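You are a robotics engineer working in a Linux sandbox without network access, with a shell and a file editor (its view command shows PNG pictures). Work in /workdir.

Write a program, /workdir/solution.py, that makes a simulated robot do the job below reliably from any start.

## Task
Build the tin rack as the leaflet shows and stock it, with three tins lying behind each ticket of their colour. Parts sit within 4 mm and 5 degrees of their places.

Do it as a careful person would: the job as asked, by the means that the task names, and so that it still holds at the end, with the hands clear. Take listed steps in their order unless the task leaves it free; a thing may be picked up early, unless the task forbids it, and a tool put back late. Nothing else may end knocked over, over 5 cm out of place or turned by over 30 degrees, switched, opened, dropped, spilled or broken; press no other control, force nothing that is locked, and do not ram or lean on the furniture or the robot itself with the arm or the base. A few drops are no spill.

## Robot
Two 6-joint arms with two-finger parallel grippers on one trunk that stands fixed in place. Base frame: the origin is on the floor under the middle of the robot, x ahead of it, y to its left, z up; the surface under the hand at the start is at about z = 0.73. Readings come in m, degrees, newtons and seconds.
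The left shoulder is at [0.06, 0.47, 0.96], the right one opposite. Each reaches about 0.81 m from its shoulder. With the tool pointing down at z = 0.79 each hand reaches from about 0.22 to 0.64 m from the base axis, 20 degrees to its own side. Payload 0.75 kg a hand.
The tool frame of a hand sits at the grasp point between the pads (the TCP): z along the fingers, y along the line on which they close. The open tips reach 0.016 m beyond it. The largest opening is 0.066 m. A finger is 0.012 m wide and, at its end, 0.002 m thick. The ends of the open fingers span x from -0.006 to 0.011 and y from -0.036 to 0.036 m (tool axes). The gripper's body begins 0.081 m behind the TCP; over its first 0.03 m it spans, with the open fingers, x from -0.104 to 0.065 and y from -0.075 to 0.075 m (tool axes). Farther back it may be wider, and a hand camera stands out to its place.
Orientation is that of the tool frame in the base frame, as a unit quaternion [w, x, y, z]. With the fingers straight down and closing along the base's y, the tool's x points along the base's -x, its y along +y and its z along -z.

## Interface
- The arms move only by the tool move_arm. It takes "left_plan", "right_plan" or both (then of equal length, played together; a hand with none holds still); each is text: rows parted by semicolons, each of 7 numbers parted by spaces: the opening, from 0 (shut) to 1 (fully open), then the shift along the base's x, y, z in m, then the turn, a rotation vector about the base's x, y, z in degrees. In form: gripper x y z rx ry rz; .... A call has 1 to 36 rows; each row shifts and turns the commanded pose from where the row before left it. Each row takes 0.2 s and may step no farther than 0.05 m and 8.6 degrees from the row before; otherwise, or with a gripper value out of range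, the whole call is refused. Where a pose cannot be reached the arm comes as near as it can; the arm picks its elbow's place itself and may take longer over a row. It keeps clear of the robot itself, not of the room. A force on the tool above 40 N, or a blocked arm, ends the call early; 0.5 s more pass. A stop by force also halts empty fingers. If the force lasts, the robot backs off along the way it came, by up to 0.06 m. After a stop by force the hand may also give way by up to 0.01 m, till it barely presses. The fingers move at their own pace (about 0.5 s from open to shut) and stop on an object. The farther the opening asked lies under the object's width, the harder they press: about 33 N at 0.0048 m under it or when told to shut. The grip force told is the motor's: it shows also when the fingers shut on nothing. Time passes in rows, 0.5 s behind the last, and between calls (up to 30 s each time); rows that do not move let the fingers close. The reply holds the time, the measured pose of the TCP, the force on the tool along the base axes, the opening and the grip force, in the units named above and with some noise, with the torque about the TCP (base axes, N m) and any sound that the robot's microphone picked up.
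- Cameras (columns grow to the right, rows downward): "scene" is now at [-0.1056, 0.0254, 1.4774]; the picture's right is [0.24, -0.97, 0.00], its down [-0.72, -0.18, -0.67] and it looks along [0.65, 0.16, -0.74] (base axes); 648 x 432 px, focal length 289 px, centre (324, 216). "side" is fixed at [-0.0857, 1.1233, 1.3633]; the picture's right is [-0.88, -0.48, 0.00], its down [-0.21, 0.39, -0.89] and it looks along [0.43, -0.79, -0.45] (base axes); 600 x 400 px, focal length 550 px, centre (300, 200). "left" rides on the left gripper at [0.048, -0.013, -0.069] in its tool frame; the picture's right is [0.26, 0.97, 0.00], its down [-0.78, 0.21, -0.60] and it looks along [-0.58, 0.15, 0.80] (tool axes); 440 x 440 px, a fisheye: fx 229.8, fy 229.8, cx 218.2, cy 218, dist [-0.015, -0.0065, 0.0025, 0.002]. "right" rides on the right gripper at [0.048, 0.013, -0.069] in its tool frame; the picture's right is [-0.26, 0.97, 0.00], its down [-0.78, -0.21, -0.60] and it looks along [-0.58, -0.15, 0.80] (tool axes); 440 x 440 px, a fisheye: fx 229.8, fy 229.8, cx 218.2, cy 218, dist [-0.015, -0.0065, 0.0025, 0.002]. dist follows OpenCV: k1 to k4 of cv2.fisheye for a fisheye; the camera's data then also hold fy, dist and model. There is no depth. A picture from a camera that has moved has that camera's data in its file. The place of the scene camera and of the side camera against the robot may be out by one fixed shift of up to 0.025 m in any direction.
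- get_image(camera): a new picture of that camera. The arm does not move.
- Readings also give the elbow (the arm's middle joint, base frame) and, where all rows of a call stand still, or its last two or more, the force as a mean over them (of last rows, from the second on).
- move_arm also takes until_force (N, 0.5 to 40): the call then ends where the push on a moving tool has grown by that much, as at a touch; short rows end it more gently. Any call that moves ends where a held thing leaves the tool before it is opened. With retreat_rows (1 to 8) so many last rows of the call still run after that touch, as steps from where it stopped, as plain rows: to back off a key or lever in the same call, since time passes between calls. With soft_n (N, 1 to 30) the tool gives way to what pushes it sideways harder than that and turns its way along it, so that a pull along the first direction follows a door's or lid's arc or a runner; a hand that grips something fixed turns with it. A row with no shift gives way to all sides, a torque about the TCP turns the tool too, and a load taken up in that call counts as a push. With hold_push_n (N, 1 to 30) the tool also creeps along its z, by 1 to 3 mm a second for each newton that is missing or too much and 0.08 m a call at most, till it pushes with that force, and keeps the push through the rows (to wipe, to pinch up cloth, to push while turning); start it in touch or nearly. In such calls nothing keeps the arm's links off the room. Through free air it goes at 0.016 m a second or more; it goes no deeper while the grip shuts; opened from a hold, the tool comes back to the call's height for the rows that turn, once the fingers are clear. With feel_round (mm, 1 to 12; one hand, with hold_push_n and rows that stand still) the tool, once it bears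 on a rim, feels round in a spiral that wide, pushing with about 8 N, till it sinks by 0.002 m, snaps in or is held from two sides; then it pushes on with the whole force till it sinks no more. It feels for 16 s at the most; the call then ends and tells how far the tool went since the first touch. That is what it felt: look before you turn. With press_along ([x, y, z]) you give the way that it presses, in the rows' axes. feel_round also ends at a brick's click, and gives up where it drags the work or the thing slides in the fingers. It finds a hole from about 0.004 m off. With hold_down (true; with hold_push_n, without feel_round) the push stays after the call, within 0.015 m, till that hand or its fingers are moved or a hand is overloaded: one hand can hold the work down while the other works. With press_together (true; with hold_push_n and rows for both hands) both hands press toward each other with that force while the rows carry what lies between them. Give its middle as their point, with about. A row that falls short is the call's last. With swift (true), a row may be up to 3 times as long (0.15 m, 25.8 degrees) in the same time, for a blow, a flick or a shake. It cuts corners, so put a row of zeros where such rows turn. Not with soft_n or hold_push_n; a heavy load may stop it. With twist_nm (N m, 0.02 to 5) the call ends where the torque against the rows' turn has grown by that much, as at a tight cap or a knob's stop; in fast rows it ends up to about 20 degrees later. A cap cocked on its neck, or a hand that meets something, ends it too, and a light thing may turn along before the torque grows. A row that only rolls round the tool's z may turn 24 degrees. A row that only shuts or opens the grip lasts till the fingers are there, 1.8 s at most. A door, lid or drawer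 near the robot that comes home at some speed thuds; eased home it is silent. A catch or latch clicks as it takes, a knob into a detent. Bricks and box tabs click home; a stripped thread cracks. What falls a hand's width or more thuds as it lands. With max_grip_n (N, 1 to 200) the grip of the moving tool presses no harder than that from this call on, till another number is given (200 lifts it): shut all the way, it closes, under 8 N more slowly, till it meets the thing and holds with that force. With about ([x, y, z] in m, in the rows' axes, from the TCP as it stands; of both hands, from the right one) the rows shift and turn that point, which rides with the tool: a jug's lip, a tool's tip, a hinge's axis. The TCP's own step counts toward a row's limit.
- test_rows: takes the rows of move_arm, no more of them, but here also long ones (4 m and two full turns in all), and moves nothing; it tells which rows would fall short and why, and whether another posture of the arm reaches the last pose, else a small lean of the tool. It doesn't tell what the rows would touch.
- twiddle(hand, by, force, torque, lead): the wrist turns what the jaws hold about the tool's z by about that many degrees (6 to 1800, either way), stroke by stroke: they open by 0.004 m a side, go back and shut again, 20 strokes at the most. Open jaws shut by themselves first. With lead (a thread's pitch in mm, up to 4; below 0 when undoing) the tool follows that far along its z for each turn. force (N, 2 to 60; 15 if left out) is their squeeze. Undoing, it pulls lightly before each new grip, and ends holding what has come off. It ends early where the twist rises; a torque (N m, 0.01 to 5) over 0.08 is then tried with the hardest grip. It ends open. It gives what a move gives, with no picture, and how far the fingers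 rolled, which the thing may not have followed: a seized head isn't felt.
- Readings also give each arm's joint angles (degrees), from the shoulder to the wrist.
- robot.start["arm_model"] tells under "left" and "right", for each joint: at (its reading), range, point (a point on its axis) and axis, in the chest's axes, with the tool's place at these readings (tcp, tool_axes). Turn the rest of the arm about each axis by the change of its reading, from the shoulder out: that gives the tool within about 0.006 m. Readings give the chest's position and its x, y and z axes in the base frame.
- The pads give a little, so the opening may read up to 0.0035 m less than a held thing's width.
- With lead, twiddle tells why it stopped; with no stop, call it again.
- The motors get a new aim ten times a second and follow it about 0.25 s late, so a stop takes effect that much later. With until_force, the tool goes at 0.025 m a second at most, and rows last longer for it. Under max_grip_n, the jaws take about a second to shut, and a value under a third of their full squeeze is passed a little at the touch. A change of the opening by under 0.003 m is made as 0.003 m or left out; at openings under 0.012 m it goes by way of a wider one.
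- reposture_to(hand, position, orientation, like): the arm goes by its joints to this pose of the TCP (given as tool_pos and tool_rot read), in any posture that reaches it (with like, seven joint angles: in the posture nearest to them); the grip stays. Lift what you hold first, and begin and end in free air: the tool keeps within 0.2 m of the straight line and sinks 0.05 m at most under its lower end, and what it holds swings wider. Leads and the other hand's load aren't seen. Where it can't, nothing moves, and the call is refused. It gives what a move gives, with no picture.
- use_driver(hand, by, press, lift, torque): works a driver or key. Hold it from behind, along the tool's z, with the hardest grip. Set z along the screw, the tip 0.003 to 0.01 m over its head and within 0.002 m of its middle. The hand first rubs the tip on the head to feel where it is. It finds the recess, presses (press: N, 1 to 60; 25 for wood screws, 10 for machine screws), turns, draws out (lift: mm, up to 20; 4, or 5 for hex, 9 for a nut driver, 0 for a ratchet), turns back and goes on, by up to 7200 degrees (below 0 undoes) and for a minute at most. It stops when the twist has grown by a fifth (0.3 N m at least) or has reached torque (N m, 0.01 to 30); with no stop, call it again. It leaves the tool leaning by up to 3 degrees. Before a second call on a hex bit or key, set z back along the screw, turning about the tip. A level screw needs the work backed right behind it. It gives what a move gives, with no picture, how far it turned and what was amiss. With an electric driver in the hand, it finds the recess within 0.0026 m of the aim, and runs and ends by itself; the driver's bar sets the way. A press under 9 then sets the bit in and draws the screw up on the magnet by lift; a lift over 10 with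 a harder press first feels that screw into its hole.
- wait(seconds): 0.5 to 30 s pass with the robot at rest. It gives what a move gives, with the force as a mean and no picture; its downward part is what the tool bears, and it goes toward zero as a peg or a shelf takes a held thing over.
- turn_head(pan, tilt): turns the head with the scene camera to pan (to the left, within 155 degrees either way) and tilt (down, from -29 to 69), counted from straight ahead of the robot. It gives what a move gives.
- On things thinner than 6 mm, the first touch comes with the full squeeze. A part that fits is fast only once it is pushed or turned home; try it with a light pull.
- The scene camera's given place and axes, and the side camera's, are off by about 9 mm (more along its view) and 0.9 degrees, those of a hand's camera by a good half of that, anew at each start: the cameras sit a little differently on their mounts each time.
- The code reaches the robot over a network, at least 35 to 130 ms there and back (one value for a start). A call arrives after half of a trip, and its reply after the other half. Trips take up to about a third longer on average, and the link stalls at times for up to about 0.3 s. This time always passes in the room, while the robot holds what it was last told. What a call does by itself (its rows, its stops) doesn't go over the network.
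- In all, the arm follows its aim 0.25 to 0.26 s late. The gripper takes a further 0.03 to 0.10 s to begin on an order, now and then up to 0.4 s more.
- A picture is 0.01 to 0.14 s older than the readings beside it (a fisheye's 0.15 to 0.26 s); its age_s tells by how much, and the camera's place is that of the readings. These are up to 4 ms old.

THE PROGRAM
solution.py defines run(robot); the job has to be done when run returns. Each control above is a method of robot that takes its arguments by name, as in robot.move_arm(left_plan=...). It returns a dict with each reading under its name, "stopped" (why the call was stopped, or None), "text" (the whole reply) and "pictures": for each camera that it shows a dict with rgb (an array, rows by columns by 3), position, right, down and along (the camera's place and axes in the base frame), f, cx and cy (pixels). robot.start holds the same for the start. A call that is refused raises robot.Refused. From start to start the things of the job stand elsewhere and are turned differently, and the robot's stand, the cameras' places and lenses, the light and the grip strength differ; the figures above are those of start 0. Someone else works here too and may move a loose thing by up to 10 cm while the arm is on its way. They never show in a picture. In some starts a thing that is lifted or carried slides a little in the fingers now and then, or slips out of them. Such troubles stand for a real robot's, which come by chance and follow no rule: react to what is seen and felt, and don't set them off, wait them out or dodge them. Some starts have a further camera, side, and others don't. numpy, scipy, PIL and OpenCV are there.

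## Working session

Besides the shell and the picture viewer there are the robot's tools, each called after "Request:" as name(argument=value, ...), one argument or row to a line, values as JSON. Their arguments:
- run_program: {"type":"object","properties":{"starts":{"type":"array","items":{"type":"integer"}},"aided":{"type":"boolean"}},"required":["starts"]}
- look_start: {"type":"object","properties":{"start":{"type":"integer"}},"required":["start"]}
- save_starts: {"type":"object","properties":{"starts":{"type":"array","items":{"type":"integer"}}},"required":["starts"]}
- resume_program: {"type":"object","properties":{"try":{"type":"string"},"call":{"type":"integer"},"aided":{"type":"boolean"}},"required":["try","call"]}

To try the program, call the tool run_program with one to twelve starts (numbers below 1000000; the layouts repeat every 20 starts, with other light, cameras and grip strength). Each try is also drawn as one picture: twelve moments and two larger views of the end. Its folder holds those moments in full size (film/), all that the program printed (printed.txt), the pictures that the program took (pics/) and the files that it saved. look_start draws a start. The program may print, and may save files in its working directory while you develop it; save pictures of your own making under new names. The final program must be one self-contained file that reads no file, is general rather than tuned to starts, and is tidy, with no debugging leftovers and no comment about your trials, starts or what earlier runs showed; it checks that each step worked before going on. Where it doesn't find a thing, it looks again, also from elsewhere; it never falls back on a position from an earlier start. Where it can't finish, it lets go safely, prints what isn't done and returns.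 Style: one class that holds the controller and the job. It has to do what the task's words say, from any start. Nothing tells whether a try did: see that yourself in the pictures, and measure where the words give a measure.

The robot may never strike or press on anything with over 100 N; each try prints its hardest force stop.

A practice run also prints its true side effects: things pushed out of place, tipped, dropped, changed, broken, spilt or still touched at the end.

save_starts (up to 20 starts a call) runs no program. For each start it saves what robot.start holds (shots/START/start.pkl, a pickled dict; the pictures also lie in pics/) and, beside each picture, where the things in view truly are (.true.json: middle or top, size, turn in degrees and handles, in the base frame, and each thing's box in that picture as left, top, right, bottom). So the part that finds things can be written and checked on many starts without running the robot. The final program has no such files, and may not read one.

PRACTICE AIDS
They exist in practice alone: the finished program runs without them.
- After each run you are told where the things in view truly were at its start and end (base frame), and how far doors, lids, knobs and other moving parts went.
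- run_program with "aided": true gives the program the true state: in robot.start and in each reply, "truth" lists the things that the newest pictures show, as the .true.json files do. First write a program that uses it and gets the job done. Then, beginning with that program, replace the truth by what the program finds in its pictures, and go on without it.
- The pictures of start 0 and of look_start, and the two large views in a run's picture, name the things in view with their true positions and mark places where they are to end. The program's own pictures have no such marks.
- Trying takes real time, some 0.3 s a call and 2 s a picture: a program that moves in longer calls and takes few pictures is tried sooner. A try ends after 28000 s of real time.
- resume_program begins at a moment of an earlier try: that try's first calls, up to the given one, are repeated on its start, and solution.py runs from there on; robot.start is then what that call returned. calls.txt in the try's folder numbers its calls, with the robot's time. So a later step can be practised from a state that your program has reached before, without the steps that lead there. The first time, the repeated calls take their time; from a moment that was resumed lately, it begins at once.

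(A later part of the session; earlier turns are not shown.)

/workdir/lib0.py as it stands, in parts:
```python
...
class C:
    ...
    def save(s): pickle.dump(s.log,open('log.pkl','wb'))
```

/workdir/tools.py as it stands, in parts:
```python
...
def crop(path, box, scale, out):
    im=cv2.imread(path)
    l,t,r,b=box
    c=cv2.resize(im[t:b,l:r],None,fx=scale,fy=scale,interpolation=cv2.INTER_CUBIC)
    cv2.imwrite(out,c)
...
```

Request:
run_program(
  starts=[704,705,706,707,708,709,710,711,712,713,714,715],
)

```text
start 704: the program ran to its end; ended at 979 s after 463 calls; force stops 0; side effects: none; picture: runs/023_start704/film.png
truly, at the start (base frame, m): tin rack base middle [0.501, 0.048, 0.738], turned -92.0 degrees; ramp middle [0.36, 0.367, 0.763], turned 180.0 degrees; tomato ticket middle [0.438, 0.227, 0.752], turned 0.0 degrees; small tomato puree tin middle [0.426, -0.253, 0.761], turned -91.0 degrees; small tomato puree tin middle [0.343, -0.162, 0.761], turned -91.0 degrees; small tomato puree tin middle [0.509, -0.344, 0.761], turned -91.0 degrees; ramp middle [0.438, 0.367, 0.763], turned 180.0 degrees; peas ticket middle [0.516, 0.227, 0.752], turned 0.0 degrees; small garden pea tin middle [0.341, -0.342, 0.761], turned -91.0 degrees; small garden pea tin middle [0.511, -0.164, 0.761], turned -91.0 degrees; small garden pea tin middle [0.427, -0.163, 0.761], turned -91.0 degrees; ramp middle [0.516, 0.367, 0.763], turned 180.0 degrees; milk ticket middle [0.36, 0.227, 0.752], turned 0.0 degrees; small milk tin middle [0.51, -0.254, 0.761], turned -91.0 degrees; small milk tin middle [0.425, -0.343, 0.761], turned -91.0 degrees; small milk tin middle [0.342, -0.252, 0.761], turned -91.0 degrees
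truly, at the end (base frame, m): tin rack base middle [0.5, 0.049, 0.738], turned -92.0 degrees; ramp middle [0.501, -0.032, 0.763], turned -92.0 degrees; tomato ticket middle [0.404, 0.132, 0.796], turned -91.0 degrees; small tomato puree tin middle [0.489, 0.131, 0.793], turned -92.0 degrees; small tomato puree tin middle [0.437, 0.134, 0.784], turned -92.0 degrees; small tomato puree tin middle [0.543, 0.13, 0.803], turned -92.0 degrees; ramp middle [0.505, 0.13, 0.763], turned -92.0 degrees; peas ticket middle [0.4, 0.052, 0.796], turned -92.0 degrees; small garden pea tin middle [0.434, 0.05, 0.784], turned -92.0 degrees; small garden pea tin middle [0.54, 0.047, 0.803], turned -92.0 degrees; small garden pea tin middle [0.487, 0.049, 0.793], turned -92.0 degrees; ramp middle [0.503, 0.049, 0.763], turned -92.0 degrees; milk ticket middle [0.4, -0.029, 0.796], turned -92.0 degrees; small milk tin middle [0.485, -0.031, 0.793], turned -92.0 degrees; small milk tin middle [0.432, -0.031, 0.784], turned -92.0 degrees; small milk tin middle [0.538, -0.036, 0.803], turned -92.0 degrees

start 705: the program ran to its end; ended at 899 s after 440 calls; force stops 0; side effects: none; picture: runs/023_start705/film.png
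truly, at the start (base frame, m): tin rack base middle [0.452, 0.027, 0.738], turned -96.0 degrees; ramp middle [0.31, 0.367, 0.763], turned 180.0 degrees; tomato ticket middle [0.388, 0.227, 0.752], turned 0.0 degrees; small tomato puree tin middle [0.387, -0.289, 0.761], turned -93.0 degrees; small tomato puree tin middle [0.308, -0.195, 0.761], turned -93.0 degrees; small tomato puree tin middle [0.467, -0.383, 0.761], turned -93.0 degrees; ramp middle [0.388, 0.367, 0.763], turned 180.0 degrees; peas ticket middle [0.466, 0.227, 0.752], turned 0.0 degrees; small garden pea tin middle [0.299, -0.375, 0.761], turned -93.0 degrees; small garden pea tin middle [0.475, -0.203, 0.761], turned -93.0 degrees; small garden pea tin middle [0.392, -0.199, 0.761], turned -93.0 degrees; ramp middle [0.466, 0.367, 0.763], turned 180.0 degrees; milk ticket middle [0.31, 0.227, 0.752], turned 0.0 degrees; small milk tin middle [0.471, -0.293, 0.761], turned -93.0 degrees; small milk tin middle [0.383, -0.379, 0.761], turned -93.0 degrees; small milk tin middle [0.303, -0.285, 0.761], turned -93.0 degrees
truly, at the end (base frame, m): tin rack base middle [0.453, 0.027, 0.738], turned -96.0 degrees; ramp middle [0.446, -0.054, 0.763], turned -96.0 degrees; tomato ticket middle [0.363, 0.118, 0.796], turned -96.0 degrees; small tomato puree tin middle [0.448, 0.109, 0.793], turned -96.0 degrees; small tomato puree tin middle [0.5, 0.103, 0.803], turned -96.0 degrees; small tomato puree tin middle [0.395, 0.114, 0.784], turned -96.0 degrees; ramp middle [0.463, 0.108, 0.763], turned -96.0 degrees; peas ticket middle [0.354, 0.038, 0.796], turned -96.0 degrees; small garden pea tin middle [0.492, 0.021, 0.803], turned -96.0 degrees; small garden pea tin middle [0.439, 0.028, 0.793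], turned -96.0 degrees; small garden pea tin middle [0.387, 0.033, 0.784], turned -96.0 degrees; ramp middle [0.455, 0.027, 0.763], turned -96.0 degrees; milk ticket middle [0.345, -0.043, 0.796], turned -96.0 degrees; small milk tin middle [0.431, -0.051, 0.793], turned -96.0 degrees; small milk tin middle [0.378, -0.047, 0.784], turned -96.0 degrees; small milk tin middle [0.483, -0.058, 0.803], turned -96.0 degrees

start 706: the program ran to its end; ended at 915 s after 459 calls; force stops 0; side effects: none; picture: runs/023_start706/film.png
truly, at the start (base frame, m): tin rack base middle [0.466, -0.054, 0.738], turned -92.0 degrees; ramp middle [0.31, 0.267, 0.763], turned 180.0 degrees; tomato ticket middle [0.388, 0.127, 0.752], turned 0.0 degrees; small tomato puree tin middle [0.39, -0.367, 0.761], turned -91.0 degrees; small tomato puree tin middle [0.308, -0.276, 0.761], turned -91.0 degrees; small tomato puree tin middle [0.472, -0.459, 0.761], turned -91.0 degrees; ramp middle [0.388, 0.267, 0.763], turned 180.0 degrees; peas ticket middle [0.466, 0.127, 0.752], turned 0.0 degrees; small garden pea tin middle [0.304, -0.455, 0.761], turned -91.0 degrees; small garden pea tin middle [0.476, -0.279, 0.761], turned -91.0 degrees; small garden pea tin middle [0.392, -0.277, 0.761], turned -91.0 degrees; ramp middle [0.466, 0.267, 0.763], turned 180.0 degrees; milk ticket middle [0.31, 0.127, 0.752], turned 0.0 degrees; small milk tin middle [0.474, -0.369, 0.761], turned -91.0 degrees; small milk tin middle [0.388, -0.457, 0.761], turned -91.0 degrees; small milk tin middle [0.306, -0.366, 0.761], turned -91.0 degrees
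truly, at the end (base frame, m): tin rack base middle [0.465, -0.055, 0.738], turned -92.0 degrees; ramp middle [0.467, -0.055, 0.763], turned -92.0 degrees; tomato ticket middle [0.369, 0.03, 0.796], turned -92.0 degrees; small tomato puree tin middle [0.402, 0.028, 0.784], turned -92.0 degrees; small tomato puree tin middle [0.508, 0.022, 0.803], turned -92.0 degrees; small tomato puree tin middle [0.455, 0.025, 0.793], turned -92.0 degrees; ramp middle [0.465, -0.135, 0.763], turned -92.0 degrees; peas ticket middle [0.366, -0.051, 0.796], turned -92.0 degrees; small garden pea tin middle [0.505, -0.057, 0.803], turned -92.0 degrees; small garden pea tin middle [0.452, -0.054, 0.793], turned -92.0 degrees; small garden pea tin middle [0.399, -0.052, 0.784], turned -92.0 degrees; ramp middle [0.471, 0.027, 0.763], turned -92.0 degrees; milk ticket middle [0.364, -0.132, 0.796], turned -92.0 degrees; small milk tin middle [0.449, -0.135, 0.793], turned -92.0 degrees; small milk tin middle [0.396, -0.133, 0.784], turned -92.0 degrees; small milk tin middle [0.502, -0.137, 0.803], turned -92.0 degrees

start 707: the program ran to its end; ended at 1183 s after 557 calls; force stops 0; side effects: none; picture: runs/023_start707/film.png
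truly, at the start (base frame, m): tin rack base middle [0.56, -0.002, 0.738], turned -91.0 degrees; ramp middle [0.41, 0.317, 0.763], turned 180.0 degrees; tomato ticket middle [0.488, 0.177, 0.752], turned 0.0 degrees; small tomato puree tin middle [0.49, -0.312, 0.761], turned -91.0 degrees; small tomato puree tin middle [0.407, -0.22, 0.761], turned -91.0 degrees; small tomato puree tin middle [0.572, -0.403, 0.761], turned -91.0 degrees; ramp middle [0.488, 0.317, 0.763], turned 180.0 degrees; peas ticket middle [0.566, 0.177, 0.752], turned 0.0 degrees; small garden pea tin middle [0.404, -0.4, 0.761], turned -91.0 degrees; small garden pea tin middle [0.575, -0.223, 0.761], turned -91.0 degrees; small garden pea tin middle [0.491, -0.222, 0.761], turned -91.0 degrees; ramp middle [0.566, 0.317, 0.763], turned 180.0 degrees; milk ticket middle [0.41, 0.177, 0.752], turned 0.0 degrees; small milk tin middle [0.574, -0.313, 0.761], turned -91.0 degrees; small milk tin middle [0.488, -0.402, 0.761], turned -91.0 degrees; small milk tin middle [0.406, -0.31, 0.761], turned -91.0 degrees
truly, at the end (base frame, m): tin rack base middle [0.531, -0.002, 0.738], turned -98.0 degrees; ramp middle [0.523, -0.082, 0.763], turned -98.0 degrees; tomato ticket middle [0.444, 0.093, 0.796], turned -98.0 degrees; small tomato puree tin middle [0.53, 0.081, 0.793], turned -98.0 degrees; small tomato puree tin middle [0.477, 0.088, 0.784], turned -98.0 degrees; small tomato puree tin middle [0.583, 0.076, 0.803], turned -98.0 degrees; ramp middle [0.533, -0.002, 0.763], turned -98.0 degrees; peas ticket middle [0.433, 0.012, 0.796], turned -98.0 degrees; small garden pea tin middle [0.466, 0.008, 0.784], turned -98.0 degrees; small garden pea tin middle [0.57, -0.009, 0.803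], turned -98.0 degrees; small garden pea tin middle [0.518, -0.003, 0.793], turned -98.0 degrees; ramp middle [0.545, 0.079, 0.763], turned -98.0 degrees; milk ticket middle [0.422, -0.068, 0.796], turned -98.0 degrees; small milk tin middle [0.56, -0.087, 0.803], turned -98.0 degrees; small milk tin middle [0.507, -0.081, 0.793], turned -98.0 degrees; small milk tin middle [0.455, -0.074, 0.784], turned -98.0 degrees

start 708: the program ran to its end; ended at 927 s after 468 calls; force stops 0; side effects: none; picture: runs/023_start708/film.png
truly, at the start (base frame, m): tin rack base middle [0.489, 0.031, 0.738], turned -89.0 degrees; ramp middle [0.31, 0.367, 0.763], turned 180.0 degrees; tomato ticket middle [0.388, 0.227, 0.752], turned 0.0 degrees; small tomato puree tin middle [0.388, -0.271, 0.761], turned -88.0 degrees; small tomato puree tin middle [0.3, -0.184, 0.761], turned -88.0 degrees; small tomato puree tin middle [0.475, -0.357, 0.761], turned -88.0 degrees; ramp middle [0.388, 0.367, 0.763], turned 180.0 degrees; peas ticket middle [0.466, 0.227, 0.752], turned 0.0 degrees; small garden pea tin middle [0.308, -0.364, 0.761], turned -88.0 degrees; small garden pea tin middle [0.468, -0.177, 0.761], turned -88.0 degrees; small garden pea tin middle [0.384, -0.181, 0.761], turned -88.0 degrees; ramp middle [0.466, 0.367, 0.763], turned 180.0 degrees; milk ticket middle [0.31, 0.227, 0.752], turned 0.0 degrees; small milk tin middle [0.472, -0.267, 0.761], turned -88.0 degrees; small milk tin middle [0.391, -0.361, 0.761], turned -88.0 degrees; small milk tin middle [0.304, -0.274, 0.761], turned -88.0 degrees
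truly, at the end (base frame, m): tin rack base middle [0.489, 0.031, 0.738], turned -89.0 degrees; ramp middle [0.493, -0.05, 0.763], turned -89.0 degrees; tomato ticket middle [0.389, 0.111, 0.796], turned -89.0 degrees; small tomato puree tin middle [0.475, 0.11, 0.793], turned -89.0 degrees; small tomato puree tin middle [0.422, 0.112, 0.784], turned -89.0 degrees; small tomato puree tin middle [0.528, 0.112, 0.803], turned -89.0 degrees; ramp middle [0.49, 0.112, 0.763], turned -89.0 degrees; peas ticket middle [0.39, 0.03, 0.796], turned -89.0 degrees; small garden pea tin middle [0.529, 0.031, 0.803], turned -89.0 degrees; small garden pea tin middle [0.476, 0.029, 0.793], turned -89.0 degrees; small garden pea tin middle [0.423, 0.029, 0.784], turned -89.0 degrees; ramp middle [0.492, 0.031, 0.763], turned -89.0 degrees; milk ticket middle [0.391, -0.051, 0.796], turned -89.0 degrees; small milk tin middle [0.53, -0.05, 0.803], turned -89.0 degrees; small milk tin middle [0.477, -0.05, 0.793], turned -89.0 degrees; small milk tin middle [0.424, -0.05, 0.784], turned -89.0 degrees

start 709: the program ran to its end; ended at 1165 s after 536 calls; force stops 0; side effects: none; picture: runs/023_start709/film.png
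truly, at the start (base frame, m): tin rack base middle [0.525, 0.09, 0.738], turned -90.0 degrees; ramp middle [0.36, 0.417, 0.763], turned 180.0 degrees; tomato ticket middle [0.438, 0.277, 0.752], turned 0.0 degrees; small tomato puree tin middle [0.429, -0.213, 0.761], turned -94.0 degrees; small tomato puree tin middle [0.35, -0.118, 0.761], turned -94.0 degrees; small tomato puree tin middle [0.507, -0.309, 0.761], turned -94.0 degrees; ramp middle [0.438, 0.417, 0.763], turned 180.0 degrees; peas ticket middle [0.516, 0.277, 0.752], turned 0.0 degrees; small garden pea tin middle [0.339, -0.298, 0.761], turned -94.0 degrees; small garden pea tin middle [0.518, -0.129, 0.761], turned -94.0 degrees; small garden pea tin middle [0.434, -0.124, 0.761], turned -94.0 degrees; ramp middle [0.516, 0.417, 0.763], turned 180.0 degrees; milk ticket middle [0.36, 0.277, 0.752], turned 0.0 degrees; small milk tin middle [0.512, -0.219, 0.761], turned -94.0 degrees; small milk tin middle [0.423, -0.303, 0.761], turned -94.0 degrees; small milk tin middle [0.345, -0.208, 0.761], turned -94.0 degrees
truly, at the end (base frame, m): tin rack base middle [0.524, 0.091, 0.738], turned -90.0 degrees; ramp middle [0.526, 0.01, 0.763], turned -90.0 degrees; tomato ticket middle [0.425, 0.171, 0.796], turned -90.0 degrees; small tomato puree tin middle [0.511, 0.171, 0.793], turned -90.0 degrees; small tomato puree tin middle [0.458, 0.172, 0.784], turned -90.0 degrees; small tomato puree tin middle [0.564, 0.172, 0.803], turned -90.0 degrees; ramp middle [0.526, 0.171, 0.763], turned -90.0 degrees; peas ticket middle [0.425, 0.09, 0.796], turned -90.0 degrees; small garden pea tin middle [0.457, 0.088, 0.784], turned -90.0 degrees; small garden pea tin middle [0.563, 0.092, 0.803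], turned -90.0 degrees; small garden pea tin middle [0.51, 0.091, 0.793], turned -90.0 degrees; ramp middle [0.526, 0.091, 0.763], turned -90.0 degrees; milk ticket middle [0.425, 0.009, 0.796], turned -89.0 degrees; small milk tin middle [0.51, 0.008, 0.793], turned -90.0 degrees; small milk tin middle [0.457, 0.008, 0.784], turned -90.0 degrees; small milk tin middle [0.563, 0.009, 0.803], turned -90.0 degrees

start 710: the program ran to its end; ended at 1013 s after 454 calls; force stops 0; side effects: none; picture: runs/023_start710/film.png
truly, at the start (base frame, m): tin rack base middle [0.448, 0.032, 0.738], turned -96.0 degrees; ramp middle [0.31, 0.367, 0.763], turned 180.0 degrees; tomato ticket middle [0.388, 0.227, 0.752], turned 0.0 degrees; small tomato puree tin middle [0.377, -0.277, 0.761], turned -90.0 degrees; small tomato puree tin middle [0.293, -0.187, 0.761], turned -90.0 degrees; small tomato puree tin middle [0.461, -0.367, 0.761], turned -90.0 degrees; ramp middle [0.388, 0.367, 0.763], turned 180.0 degrees; peas ticket middle [0.466, 0.227, 0.752], turned 0.0 degrees; small garden pea tin middle [0.293, -0.367, 0.761], turned -90.0 degrees; small garden pea tin middle [0.461, -0.187, 0.761], turned -90.0 degrees; small garden pea tin middle [0.377, -0.187, 0.761], turned -90.0 degrees; ramp middle [0.466, 0.367, 0.763], turned 180.0 degrees; milk ticket middle [0.31, 0.227, 0.752], turned 0.0 degrees; small milk tin middle [0.461, -0.277, 0.761], turned -90.0 degrees; small milk tin middle [0.377, -0.367, 0.761], turned -90.0 degrees; small milk tin middle [0.293, -0.277, 0.761], turned -90.0 degrees
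truly, at the end (base frame, m): tin rack base middle [0.448, 0.032, 0.738], turned -96.0 degrees; ramp middle [0.441, -0.048, 0.763], turned -96.0 degrees; tomato ticket middle [0.357, 0.124, 0.796], turned -96.0 degrees; small tomato puree tin middle [0.443, 0.113, 0.793], turned -96.0 degrees; small tomato puree tin middle [0.495, 0.108, 0.803], turned -96.0 degrees; small tomato puree tin middle [0.39, 0.119, 0.784], turned -96.0 degrees; ramp middle [0.458, 0.113, 0.763], turned -96.0 degrees; peas ticket middle [0.349, 0.042, 0.796], turned -95.0 degrees; small garden pea tin middle [0.487, 0.026, 0.803], turned -96.0 degrees; small garden pea tin middle [0.434, 0.033, 0.793], turned -96.0 degrees; small garden pea tin middle [0.382, 0.04, 0.784], turned -96.0 degrees; ramp middle [0.45, 0.032, 0.763], turned -96.0 degrees; milk ticket middle [0.341, -0.038, 0.796], turned -96.0 degrees; small milk tin middle [0.426, -0.046, 0.793], turned -96.0 degrees; small milk tin middle [0.373, -0.042, 0.784], turned -96.0 degrees; small milk tin middle [0.478, -0.052, 0.803], turned -96.0 degrees

start 711: the program ran to its end; ended at 1029 s after 506 calls; force stops 0; side effects: none; picture: runs/023_start711/film.png
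truly, at the start (base frame, m): tin rack base middle [0.512, 0.143, 0.738], turned -90.0 degrees; ramp middle [0.36, 0.467, 0.763], turned 180.0 degrees; tomato ticket middle [0.438, 0.327, 0.752], turned 0.0 degrees; small tomato puree tin middle [0.427, -0.172, 0.761], turned -92.0 degrees; small tomato puree tin middle [0.347, -0.079, 0.761], turned -92.0 degrees; small tomato puree tin middle [0.508, -0.265, 0.761], turned -92.0 degrees; ramp middle [0.438, 0.467, 0.763], turned 180.0 degrees; peas ticket middle [0.516, 0.327, 0.752], turned 0.0 degrees; small garden pea tin middle [0.34, -0.259, 0.761], turned -92.0 degrees; small garden pea tin middle [0.514, -0.085, 0.761], turned -92.0 degrees; small garden pea tin middle [0.431, -0.082, 0.761], turned -92.0 degrees; ramp middle [0.516, 0.467, 0.763], turned 180.0 degrees; milk ticket middle [0.36, 0.327, 0.752], turned 0.0 degrees; small milk tin middle [0.511, -0.175, 0.761], turned -92.0 degrees; small milk tin middle [0.424, -0.262, 0.761], turned -92.0 degrees; small milk tin middle [0.343, -0.169, 0.761], turned -92.0 degrees
truly, at the end (base frame, m): tin rack base middle [0.512, 0.143, 0.738], turned -90.0 degrees; ramp middle [0.514, 0.143, 0.763], turned -90.0 degrees; tomato ticket middle [0.412, 0.224, 0.796], turned -90.0 degrees; small tomato puree tin middle [0.498, 0.223, 0.793], turned -90.0 degrees; small tomato puree tin middle [0.445, 0.225, 0.784], turned -90.0 degrees; small tomato puree tin middle [0.551, 0.224, 0.803], turned -90.0 degrees; ramp middle [0.514, 0.224, 0.763], turned -90.0 degrees; peas ticket middle [0.413, 0.143, 0.796], turned -90.0 degrees; small garden pea tin middle [0.498, 0.143, 0.793], turned -90.0 degrees; small garden pea tin middle [0.551, 0.145, 0.803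], turned -90.0 degrees; small garden pea tin middle [0.445, 0.143, 0.784], turned -90.0 degrees; ramp middle [0.514, 0.062, 0.763], turned -90.0 degrees; milk ticket middle [0.413, 0.062, 0.796], turned -90.0 degrees; small milk tin middle [0.552, 0.064, 0.803], turned -90.0 degrees; small milk tin middle [0.446, 0.059, 0.784], turned -90.0 degrees; small milk tin middle [0.499, 0.063, 0.793], turned -90.0 degrees

start 712: the program ran to its end; ended at 1017 s after 497 calls; force stops 0; side effects: none; picture: runs/023_start712/film.png
truly, at the start (base frame, m): tin rack base middle [0.514, 0.147, 0.738], turned -88.0 degrees; ramp middle [0.36, 0.467, 0.763], turned 180.0 degrees; tomato ticket middle [0.438, 0.327, 0.752], turned 0.0 degrees; small tomato puree tin middle [0.435, -0.167, 0.761], turned -87.0 degrees; small tomato puree tin middle [0.347, -0.081, 0.761], turned -87.0 degrees; small tomato puree tin middle [0.524, -0.253, 0.761], turned -87.0 degrees; ramp middle [0.438, 0.467, 0.763], turned 180.0 degrees; peas ticket middle [0.516, 0.327, 0.752], turned 0.0 degrees; small garden pea tin middle [0.356, -0.261, 0.761], turned -87.0 degrees; small garden pea tin middle [0.515, -0.073, 0.761], turned -87.0 degrees; small garden pea tin middle [0.431, -0.077, 0.761], turned -87.0 degrees; ramp middle [0.516, 0.467, 0.763], turned 180.0 degrees; milk ticket middle [0.36, 0.327, 0.752], turned 0.0 degrees; small milk tin middle [0.519, -0.163, 0.761], turned -87.0 degrees; small milk tin middle [0.44, -0.257, 0.761], turned -87.0 degrees; small milk tin middle [0.352, -0.171, 0.761], turned -87.0 degrees
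truly, at the end (base frame, m): tin rack base middle [0.514, 0.147, 0.738], turned -88.0 degrees; ramp middle [0.513, 0.229, 0.763], turned -88.0 degrees; tomato ticket middle [0.412, 0.226, 0.796], turned -88.0 degrees; small tomato puree tin middle [0.497, 0.228, 0.793], turned -88.0 degrees; small tomato puree tin middle [0.444, 0.226, 0.784], turned -88.0 degrees; small tomato puree tin middle [0.55, 0.229, 0.803], turned -88.0 degrees; ramp middle [0.515, 0.148, 0.763], turned -88.0 degrees; peas ticket middle [0.414, 0.145, 0.796], turned -88.0 degrees; small garden pea tin middle [0.5, 0.148, 0.793], turned -88.0 degrees; small garden pea tin middle [0.553, 0.149, 0.803], turned -88.0 degrees; small garden pea tin middle [0.447, 0.147, 0.784], turned -88.0 degrees; ramp middle [0.518, 0.067, 0.763], turned -88.0 degrees; milk ticket middle [0.417, 0.064, 0.796], turned -88.0 degrees; small milk tin middle [0.555, 0.068, 0.803], turned -88.0 degrees; small milk tin middle [0.45, 0.063, 0.784], turned -88.0 degrees; small milk tin middle [0.502, 0.066, 0.793], turned -88.0 degrees

start 713: the program ran to its end; ended at 1114 s after 503 calls; force stops 0; side effects: none; picture: runs/023_start713/film.png
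truly, at the start (base frame, m): tin rack base middle [0.477, 0.014, 0.738], turned -92.0 degrees; ramp middle [0.31, 0.367, 0.763], turned 180.0 degrees; tomato ticket middle [0.388, 0.227, 0.752], turned 0.0 degrees; small tomato puree tin middle [0.387, -0.295, 0.761], turned -91.0 degrees; small tomato puree tin middle [0.305, -0.203, 0.761], turned -91.0 degrees; small tomato puree tin middle [0.469, -0.387, 0.761], turned -91.0 degrees; ramp middle [0.388, 0.367, 0.763], turned 180.0 degrees; peas ticket middle [0.466, 0.227, 0.752], turned 0.0 degrees; small garden pea tin middle [0.301, -0.383, 0.761], turned -91.0 degrees; small garden pea tin middle [0.473, -0.207, 0.761], turned -91.0 degrees; small garden pea tin middle [0.389, -0.205, 0.761], turned -91.0 degrees; ramp middle [0.466, 0.367, 0.763], turned 180.0 degrees; milk ticket middle [0.31, 0.227, 0.752], turned 0.0 degrees; small milk tin middle [0.471, -0.297, 0.761], turned -91.0 degrees; small milk tin middle [0.385, -0.385, 0.761], turned -91.0 degrees; small milk tin middle [0.303, -0.293, 0.761], turned -91.0 degrees
truly, at the end (base frame, m): tin rack base middle [0.477, 0.014, 0.738], turned -92.0 degrees; ramp middle [0.482, 0.096, 0.763], turned -92.0 degrees; tomato ticket middle [0.38, 0.1, 0.796], turned -92.0 degrees; small tomato puree tin middle [0.466, 0.095, 0.793], turned -92.0 degrees; small tomato puree tin middle [0.52, 0.096, 0.803], turned -92.0 degrees; small tomato puree tin middle [0.413, 0.097, 0.784], turned -92.0 degrees; ramp middle [0.476, -0.067, 0.763], turned -92.0 degrees; peas ticket middle [0.378, 0.019, 0.796], turned -92.0 degrees; small garden pea tin middle [0.517, 0.01, 0.803], turned -92.0 degrees; small garden pea tin middle [0.464, 0.014, 0.793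], turned -92.0 degrees; small garden pea tin middle [0.411, 0.017, 0.784], turned -92.0 degrees; ramp middle [0.479, 0.014, 0.763], turned -92.0 degrees; milk ticket middle [0.374, -0.062, 0.796], turned -92.0 degrees; small milk tin middle [0.46, -0.067, 0.793], turned -92.0 degrees; small milk tin middle [0.407, -0.063, 0.784], turned -92.0 degrees; small milk tin middle [0.513, -0.068, 0.803], turned -92.0 degrees

start 714: the program ran to its end; ended at 1013 s after 494 calls; force stops 0; side effects: none; picture: runs/023_start714/film.png
truly, at the start (base frame, m): tin rack base middle [0.483, 0.04, 0.738], turned -86.0 degrees; ramp middle [0.31, 0.367, 0.763], turned 180.0 degrees; tomato ticket middle [0.388, 0.227, 0.752], turned 0.0 degrees; small tomato puree tin middle [0.387, -0.271, 0.761], turned -88.0 degrees; small tomato puree tin middle [0.299, -0.185, 0.761], turned -88.0 degrees; small tomato puree tin middle [0.474, -0.358, 0.761], turned -88.0 degrees; ramp middle [0.388, 0.367, 0.763], turned 180.0 degrees; peas ticket middle [0.466, 0.227, 0.752], turned 0.0 degrees; small garden pea tin middle [0.306, -0.365, 0.761], turned -88.0 degrees; small garden pea tin middle [0.467, -0.178, 0.761], turned -88.0 degrees; small garden pea tin middle [0.383, -0.181, 0.761], turned -88.0 degrees; ramp middle [0.466, 0.367, 0.763], turned 180.0 degrees; milk ticket middle [0.31, 0.227, 0.752], turned 0.0 degrees; small milk tin middle [0.471, -0.268, 0.761], turned -88.0 degrees; small milk tin middle [0.39, -0.361, 0.761], turned -88.0 degrees; small milk tin middle [0.303, -0.275, 0.761], turned -88.0 degrees
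truly, at the end (base frame, m): tin rack base middle [0.483, 0.04, 0.738], turned -86.0 degrees; ramp middle [0.479, 0.122, 0.763], turned -86.0 degrees; tomato ticket middle [0.379, 0.114, 0.796], turned -85.0 degrees; small tomato puree tin middle [0.464, 0.123, 0.793], turned -85.0 degrees; small tomato puree tin middle [0.411, 0.116, 0.784], turned -86.0 degrees; small tomato puree tin middle [0.517, 0.127, 0.803], turned -85.0 degrees; ramp middle [0.491, -0.04, 0.763], turned -86.0 degrees; peas ticket middle [0.384, 0.033, 0.796], turned -85.0 degrees; small garden pea tin middle [0.523, 0.043, 0.803], turned -86.0 degrees; small garden pea tin middle [0.47, 0.037, 0.793], turned -86.0 degrees; small garden pea tin middle [0.417, 0.034, 0.784], turned -86.0 degrees; ramp middle [0.485, 0.041, 0.763], turned -86.0 degrees; milk ticket middle [0.39, -0.047, 0.796], turned -86.0 degrees; small milk tin middle [0.476, -0.04, 0.793], turned -86.0 degrees; small milk tin middle [0.423, -0.045, 0.784], turned -86.0 degrees; small milk tin middle [0.529, -0.036, 0.803], turned -86.0 degrees

start 715: the program ran to its end; ended at 1050 s after 496 calls; force stops 0; side effects: none; picture: runs/023_start715/film.png
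truly, at the start (base frame, m): tin rack base middle [0.526, 0.031, 0.738], turned -91.0 degrees; ramp middle [0.36, 0.367, 0.763], turned 180.0 degrees; tomato ticket middle [0.438, 0.227, 0.752], turned 0.0 degrees; small tomato puree tin middle [0.429, -0.271, 0.761], turned -92.0 degrees; small tomato puree tin middle [0.349, -0.177, 0.761], turned -92.0 degrees; small tomato puree tin middle [0.509, -0.364, 0.761], turned -92.0 degrees; ramp middle [0.438, 0.367, 0.763], turned 180.0 degrees; peas ticket middle [0.516, 0.227, 0.752], turned 0.0 degrees; small garden pea tin middle [0.342, -0.357, 0.761], turned -92.0 degrees; small garden pea tin middle [0.517, -0.184, 0.761], turned -92.0 degrees; small garden pea tin middle [0.433, -0.181, 0.761], turned -92.0 degrees; ramp middle [0.516, 0.367, 0.763], turned 180.0 degrees; milk ticket middle [0.36, 0.227, 0.752], turned 0.0 degrees; small milk tin middle [0.513, -0.274, 0.761], turned -92.0 degrees; small milk tin middle [0.425, -0.361, 0.761], turned -92.0 degrees; small milk tin middle [0.345, -0.267, 0.761], turned -92.0 degrees
truly, at the end (base frame, m): tin rack base middle [0.511, 0.038, 0.738], turned -94.0 degrees; ramp middle [0.52, 0.118, 0.763], turned -95.0 degrees; tomato ticket middle [0.419, 0.126, 0.796], turned -94.0 degrees; small tomato puree tin middle [0.505, 0.12, 0.793], turned -95.0 degrees; small tomato puree tin middle [0.452, 0.123, 0.784], turned -95.0 degrees; small tomato puree tin middle [0.557, 0.116, 0.803], turned -95.0 degrees; ramp middle [0.507, -0.044, 0.763], turned -94.0 degrees; peas ticket middle [0.412, 0.046, 0.796], turned -94.0 degrees; small garden pea tin middle [0.497, 0.037, 0.793], turned -94.0 degrees; small garden pea tin middle [0.55, 0.034, 0.803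], turned -94.0 degrees; small garden pea tin middle [0.445, 0.041, 0.784], turned -94.0 degrees; ramp middle [0.513, 0.038, 0.763], turned -94.0 degrees; milk ticket middle [0.406, -0.036, 0.796], turned -94.0 degrees; small milk tin middle [0.491, -0.044, 0.793], turned -94.0 degrees; small milk tin middle [0.439, -0.04, 0.784], turned -94.0 degrees; small milk tin middle [0.544, -0.049, 0.803], turned -94.0 degrees
```

```bash
cd /workdir && cmp solution.py solution_023_final.py && ls runs/023_start704 runs/023_start704/film && for s in $(seq 704 715); do echo "$s printed: $(wc -c < runs/023_start$s/printed.txt)"; done; head -c 1500 runs/023_start704/calls.txt; python -c "
from PIL import Image
print(Image.open('runs/023_start704/film.png').size)"
```

```text
runs/023_start704:
calls.txt
film
film.png
pics
printed.txt
solution.py

runs/023_start704/film:
00_0s.png
01_27s.png
02_71s.png
03_106s.png
04_158s.png
05_201s.png
06_293s.png
07_375s.png
08_528s.png
09_663s.png
10_882s.png
11_979s.png
704 printed: 0
705 printed: 0
706 printed: 0
707 printed: 0
708 printed: 0
709 printed: 0
710 printed: 0
711 printed: 0
712 printed: 0
713 printed: 0
714 printed: 0
715 printed: 0
1 4.0 s reposture_to
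2 5.9 s reposture_to
3 6.1 s get_image
4 15.8 s move_arm
5 16.0 s get_image
6 20.3 s move_arm
7 20.4 s get_image
8 26.6 s move_arm
9 26.7 s get_image
10 30.4 s move_arm
11 30.6 s get_image
12 34.6 s move_arm
13 34.7 s get_image
14 39.4 s move_arm
15 39.5 s get_image
16 43.7 s move_arm
17 43.9 s get_image
18 49.5 s move_arm
19 49.7 s get_image
20 53.8 s move_arm
21 54.0 s get_image
22 58.0 s move_arm
23 58.2 s get_image
24 65.5 s move_arm
25 65.7 s get_image
26 68.1 s move_arm
27 69.2 s move_arm
28 70.8 s move_arm
29 71.0 s get_image
30 79.6 s move_arm
31 84.1 s move_arm
32 84.2 s get_image
33 92.9 s move_arm
34 94.6 s move_arm
35 96.3 s move_arm
36 96.5 s get_image
37 97.0 s get_image
38 99.4 s move_arm
39 101.4 s move_arm
40 102.8 s move_arm
41 103.9 s move_arm
42 105.8 s move_arm
43 105.9 s get_image
44 106.5 s get_image
45 115.3 s move_arm
46 117.8 s move_arm
47 117.9 s get_image
48 120.1 s move_arm
49 121.7 s move_arm
50 123.3 s move_arm
51 123.5 s get_image
52 129.8 s move_arm
53 138.1 s move_arm
54 142.7 s move_arm
55 142.8 s get_image
56 148.8 s move_arm
57 150.4 s move_arm
58 150.6 s get_image
59 151.1 s get_image
60 153.1 s move_arm
61 155.0 s move_arm
62 156.4 s move_arm
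63 157.5 s move_arm
64 159.4 s move_arm
65 159.5 s get_image
66 160.1 s get_image
67 166.1 s move_arm
68 166.3 s get_image
69 168.7 s move_arm
70 170.5 s move_arm
71 172.2 s move_arm
72 172.3 s get_image
73 180.0 s move_arm
74 180.2 s get_image
75 183.1 s move_arm
76 184.8 s mov(1280, 1000)
```

View /workdir/runs/023_start707/film.png

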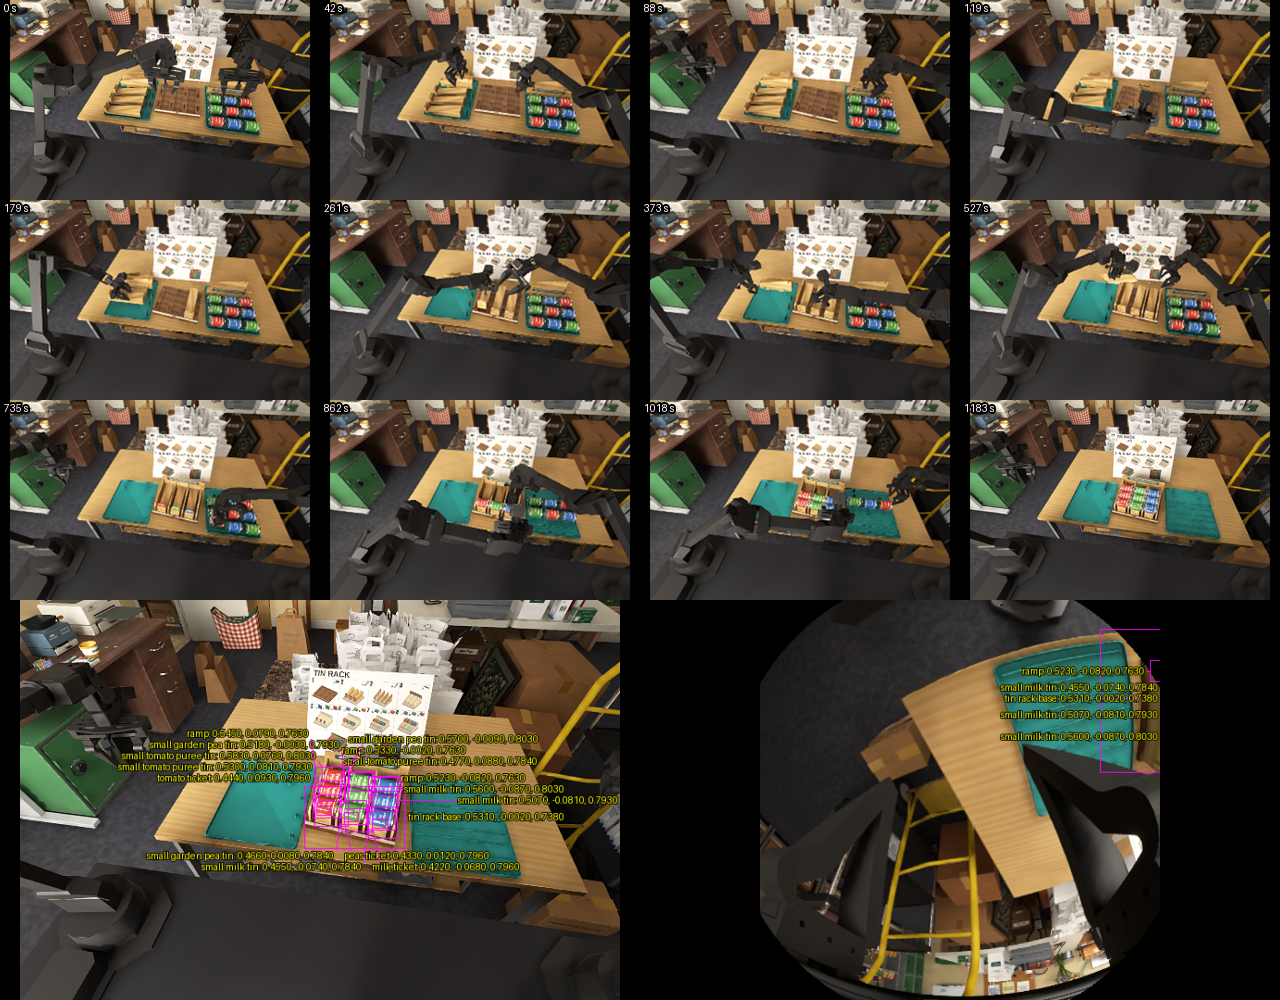

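```bash
cd /workdir && ls runs/023_start704/pics | tail -8; python - <<'E'
from PIL import Image, ImageDraw
import glob
for part,ss in enumerate((range(704,710),range(710,716))):
    W=Image.new('RGB',(4*400,3*400))
    for i,s in enumerate(ss):
        fs=sorted(glob.glob('runs/023_start%d/pics/*.png'%s)+glob.glob('runs/023_start%d/pics/*.jpg'%s), key=lambda f:int(f.split('/')[-1].split('_')[0]))
        for j,f in enumerate((fs[-3],fs[-1])):
            im=Image.open(f).convert('RGB').crop((70,20,370,320)).resize((400,400),Image.LANCZOS)
            ImageDraw.Draw(im).text((4,4),'%d %s'%(s,f.split('/')[-1]),fill='yellow')
            k=2*i+j;W.paste(im,(k%4*400,k//4*400))
    W.save('v/end%d.png'%part)
E
```

```text
504_left.json
504_left.png
506_left.json
506_left.png
509_right.json
509_right.png
511_right.json
511_right.png
```

View /workdir/v/end0.png

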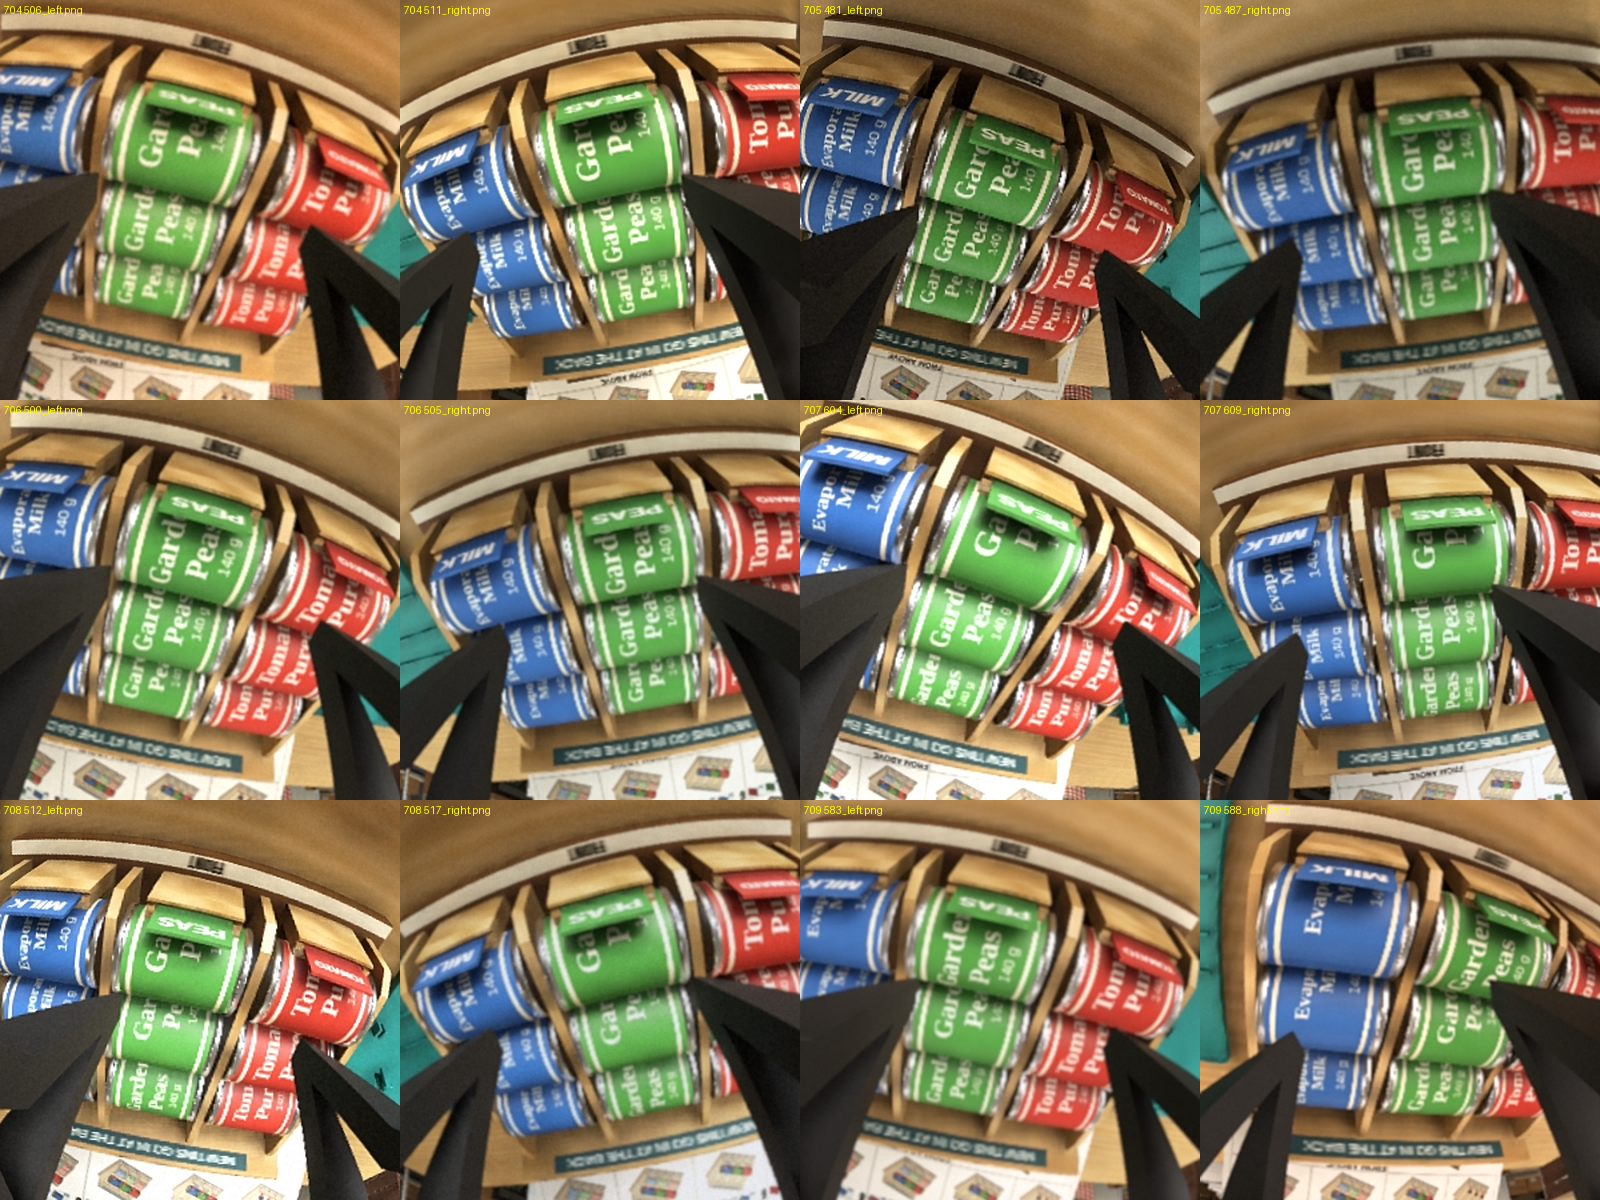

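View /workdir/v/end1.png

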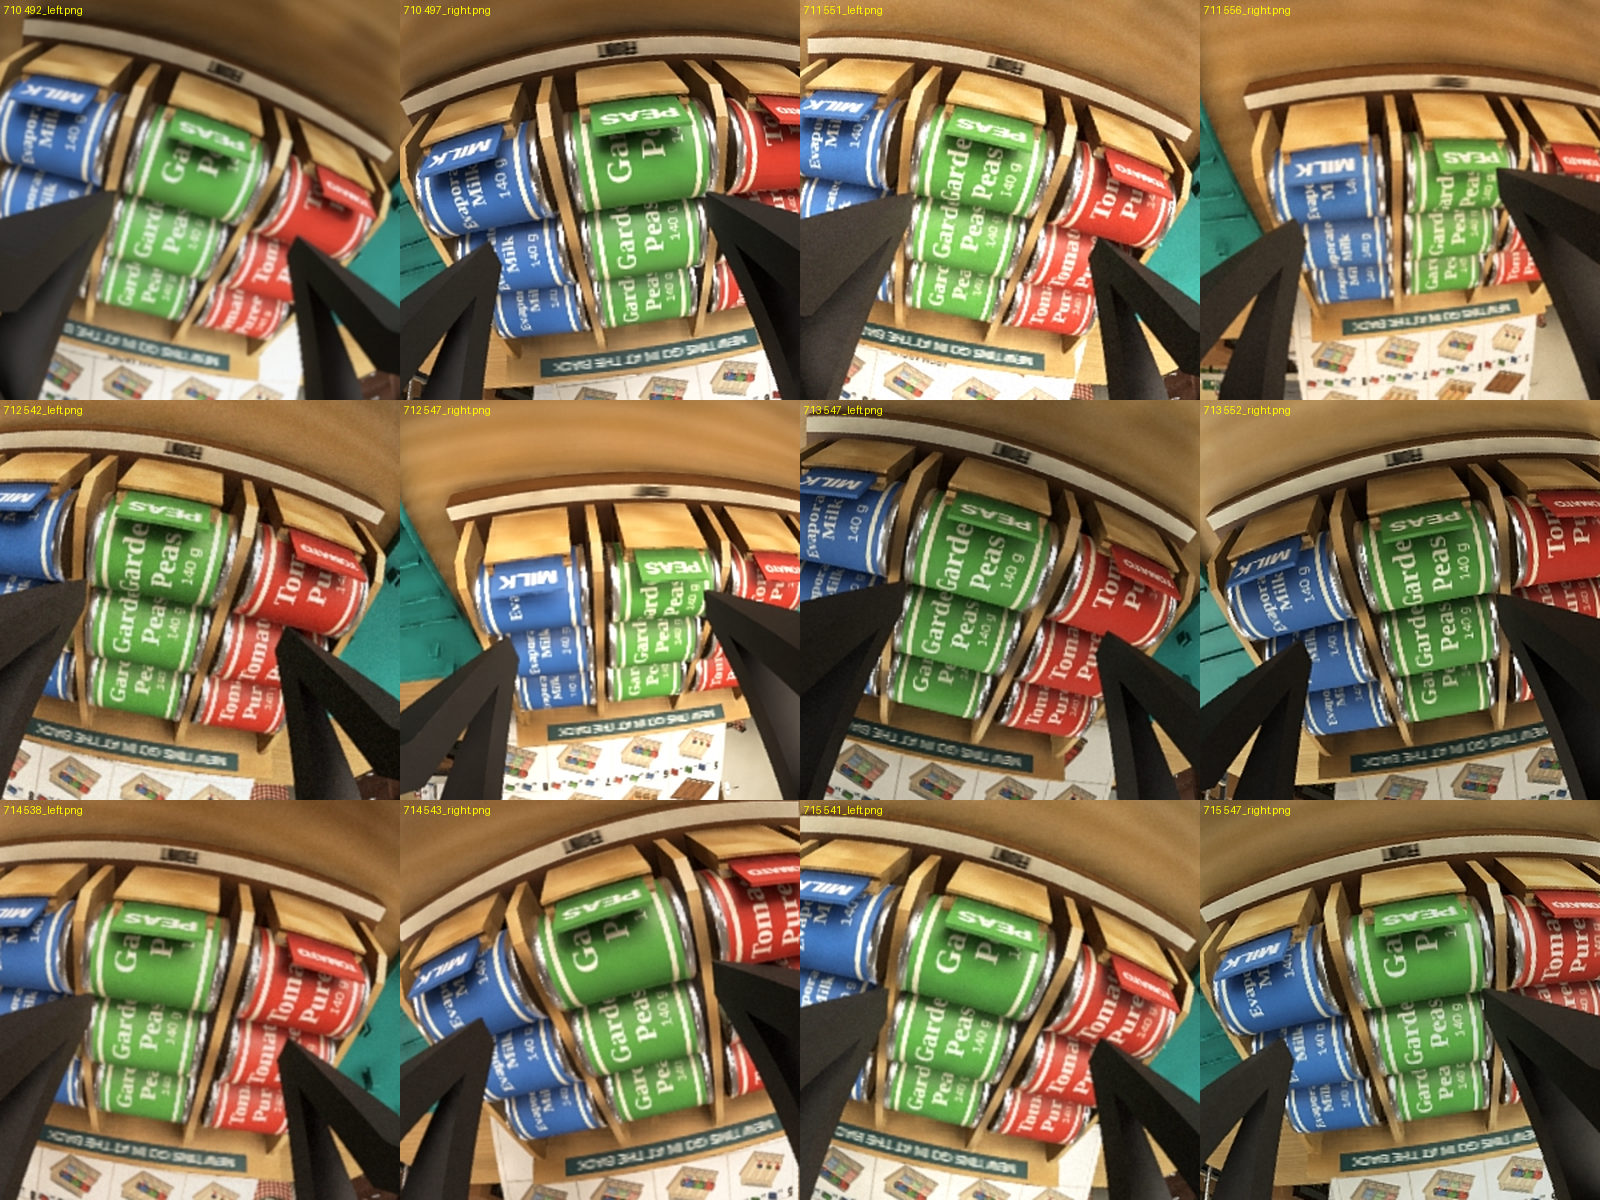

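```bash
cd /workdir && cat runs/023_start709/pics/$(ls runs/023_start709/pics | grep json | sed -n 60p) | head -c 600; echo; python - <<'E'
import re
for s in range(704,716):
    rows=[l.split() for l in open('runs/023_start%d/calls.txt'%s) if l.strip()]
    t=[float(r[1]) for r in rows];k=''.join({'m':'m','g':'i','r':'r'}.get(r[3][0],'?') for r in rows)
    runs=[(m.start()+1,m.end(),m.group().count('i'),round(t[m.end()-1]-t[max(m.start()-1,0)])) for m in re.finditer(r'(?:[mr]{1,2}i(?!i)){3,}',k)]
    slow=[(i+1,round(t[i]-t[i-1])) for i in range(1,len(t)) if t[i]-t[i-1]>13.5]
    print(s,len(k),'pics',k.count('i'),'\n   series',[r for r in runs if r[2]>=4 or r[3]>34],'\n   slow',slow)
E
```

```text
{"position": [0.4906, -0.0228, 0.9229], "right": [0.1668, -0.9643, 0.2058], "down": [-0.9706, -0.1973, -0.138], "along": [0.1737, -0.1767, -0.9688], "f": 229.8, "cx": 218.2, "cy": 218.0, "fy": 229.8, "dist": [-0.015, -0.0065, 0.0025, 0.002], "model": "fisheye", "age_s": 0.226}
704 463 pics 168 
   series [(1, 25, 12, 62), (454, 462, 4, 23)] 
   slow []
705 440 pics 160 
   series [(1, 25, 12, 68), (430, 439, 4, 26)] 
   slow [(24, 14)]
706 459 pics 168 
   series [(1, 25, 12, 63), (449, 458, 4, 25)] 
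   slow []
707 557 pics 194 
   series [(1, 25, 12, 60), (30, 41, 5, 30), (547, 556, 4, 28)] 
   slow []
708 468 pics 167 
   series [(1, 25, 12, 62), (458, 467, 4, 28)] 
   slow []
709 536 pics 191 
   series [(1, 25, 12, 64), (294, 300, 3, 39), (472, 478, 3, 38), (527, 535, 4, 20)] 
   slow [(299, 19), (477, 20)]
710 454 pics 163 
   series [(1, 25, 12, 69), (32, 38, 3, 75), (265, 271, 3, 36), (444, 453, 4, 26)] 
   slow [(35, 34), (37, 36), (270, 15)]
711 506 pics 178 
   series [(1, 25, 12, 66), (497, 505, 4, 20)] 
   slow []
712 497 pics 176 
   series [(1, 25, 12, 59), (488, 496, 4, 20)] 
   slow []
713 503 pics 177 
   series [(1, 25, 12, 66), (285, 291, 3, 42), (298, 305, 3, 44), (493, 502, 4, 26)] 
   slow [(290, 22), (303, 23), (474, 15)]
714 494 pics 178 
   series [(1, 25, 12, 64), (484, 493, 4, 25)] 
   slow []
715 496 pics 180 
   series [(1, 25, 12, 63), (30, 41, 5, 31), (487, 495, 4, 23)] 
   slow []
```

```bash
cd /workdir && python - <<'E'
from PIL import Image, ImageDraw
import glob
cases=[(709,294,300),(709,472,478),(710,32,38),(710,265,271),(713,285,291),(713,298,305)]
S=270;W=Image.new('RGB',(6*S,6*S))
for r,(s,a,b) in enumerate(cases):
    rows=[l.split() for l in open('runs/023_start%d/calls.txt'%s) if l.strip()]
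    ims=[int(x[0]) for x in rows if x[3]=='get_image']
    fs=sorted(glob.glob('runs/023_start%d/pics/*.png'%s), key=lambda f:int(f.split('/')[-1].split('_')[0]))
    fs=fs[len(fs)-len(ims):]
    k=[i for i,c in enumerate(ims) if c>=a][0]
    for j,i in enumerate(range(k-2,k+4)):
        im=Image.open(fs[i]).convert('RGB').resize((S,S),Image.LANCZOS)
        ImageDraw.Draw(im).text((4,4),'%d call %d %s'%(s,ims[i],fs[i].split('_')[-1][:-4]),fill='yellow');W.paste(im,(j*S,r*S))
W.save('v/s.png')
E
```

```text
(no output)
```

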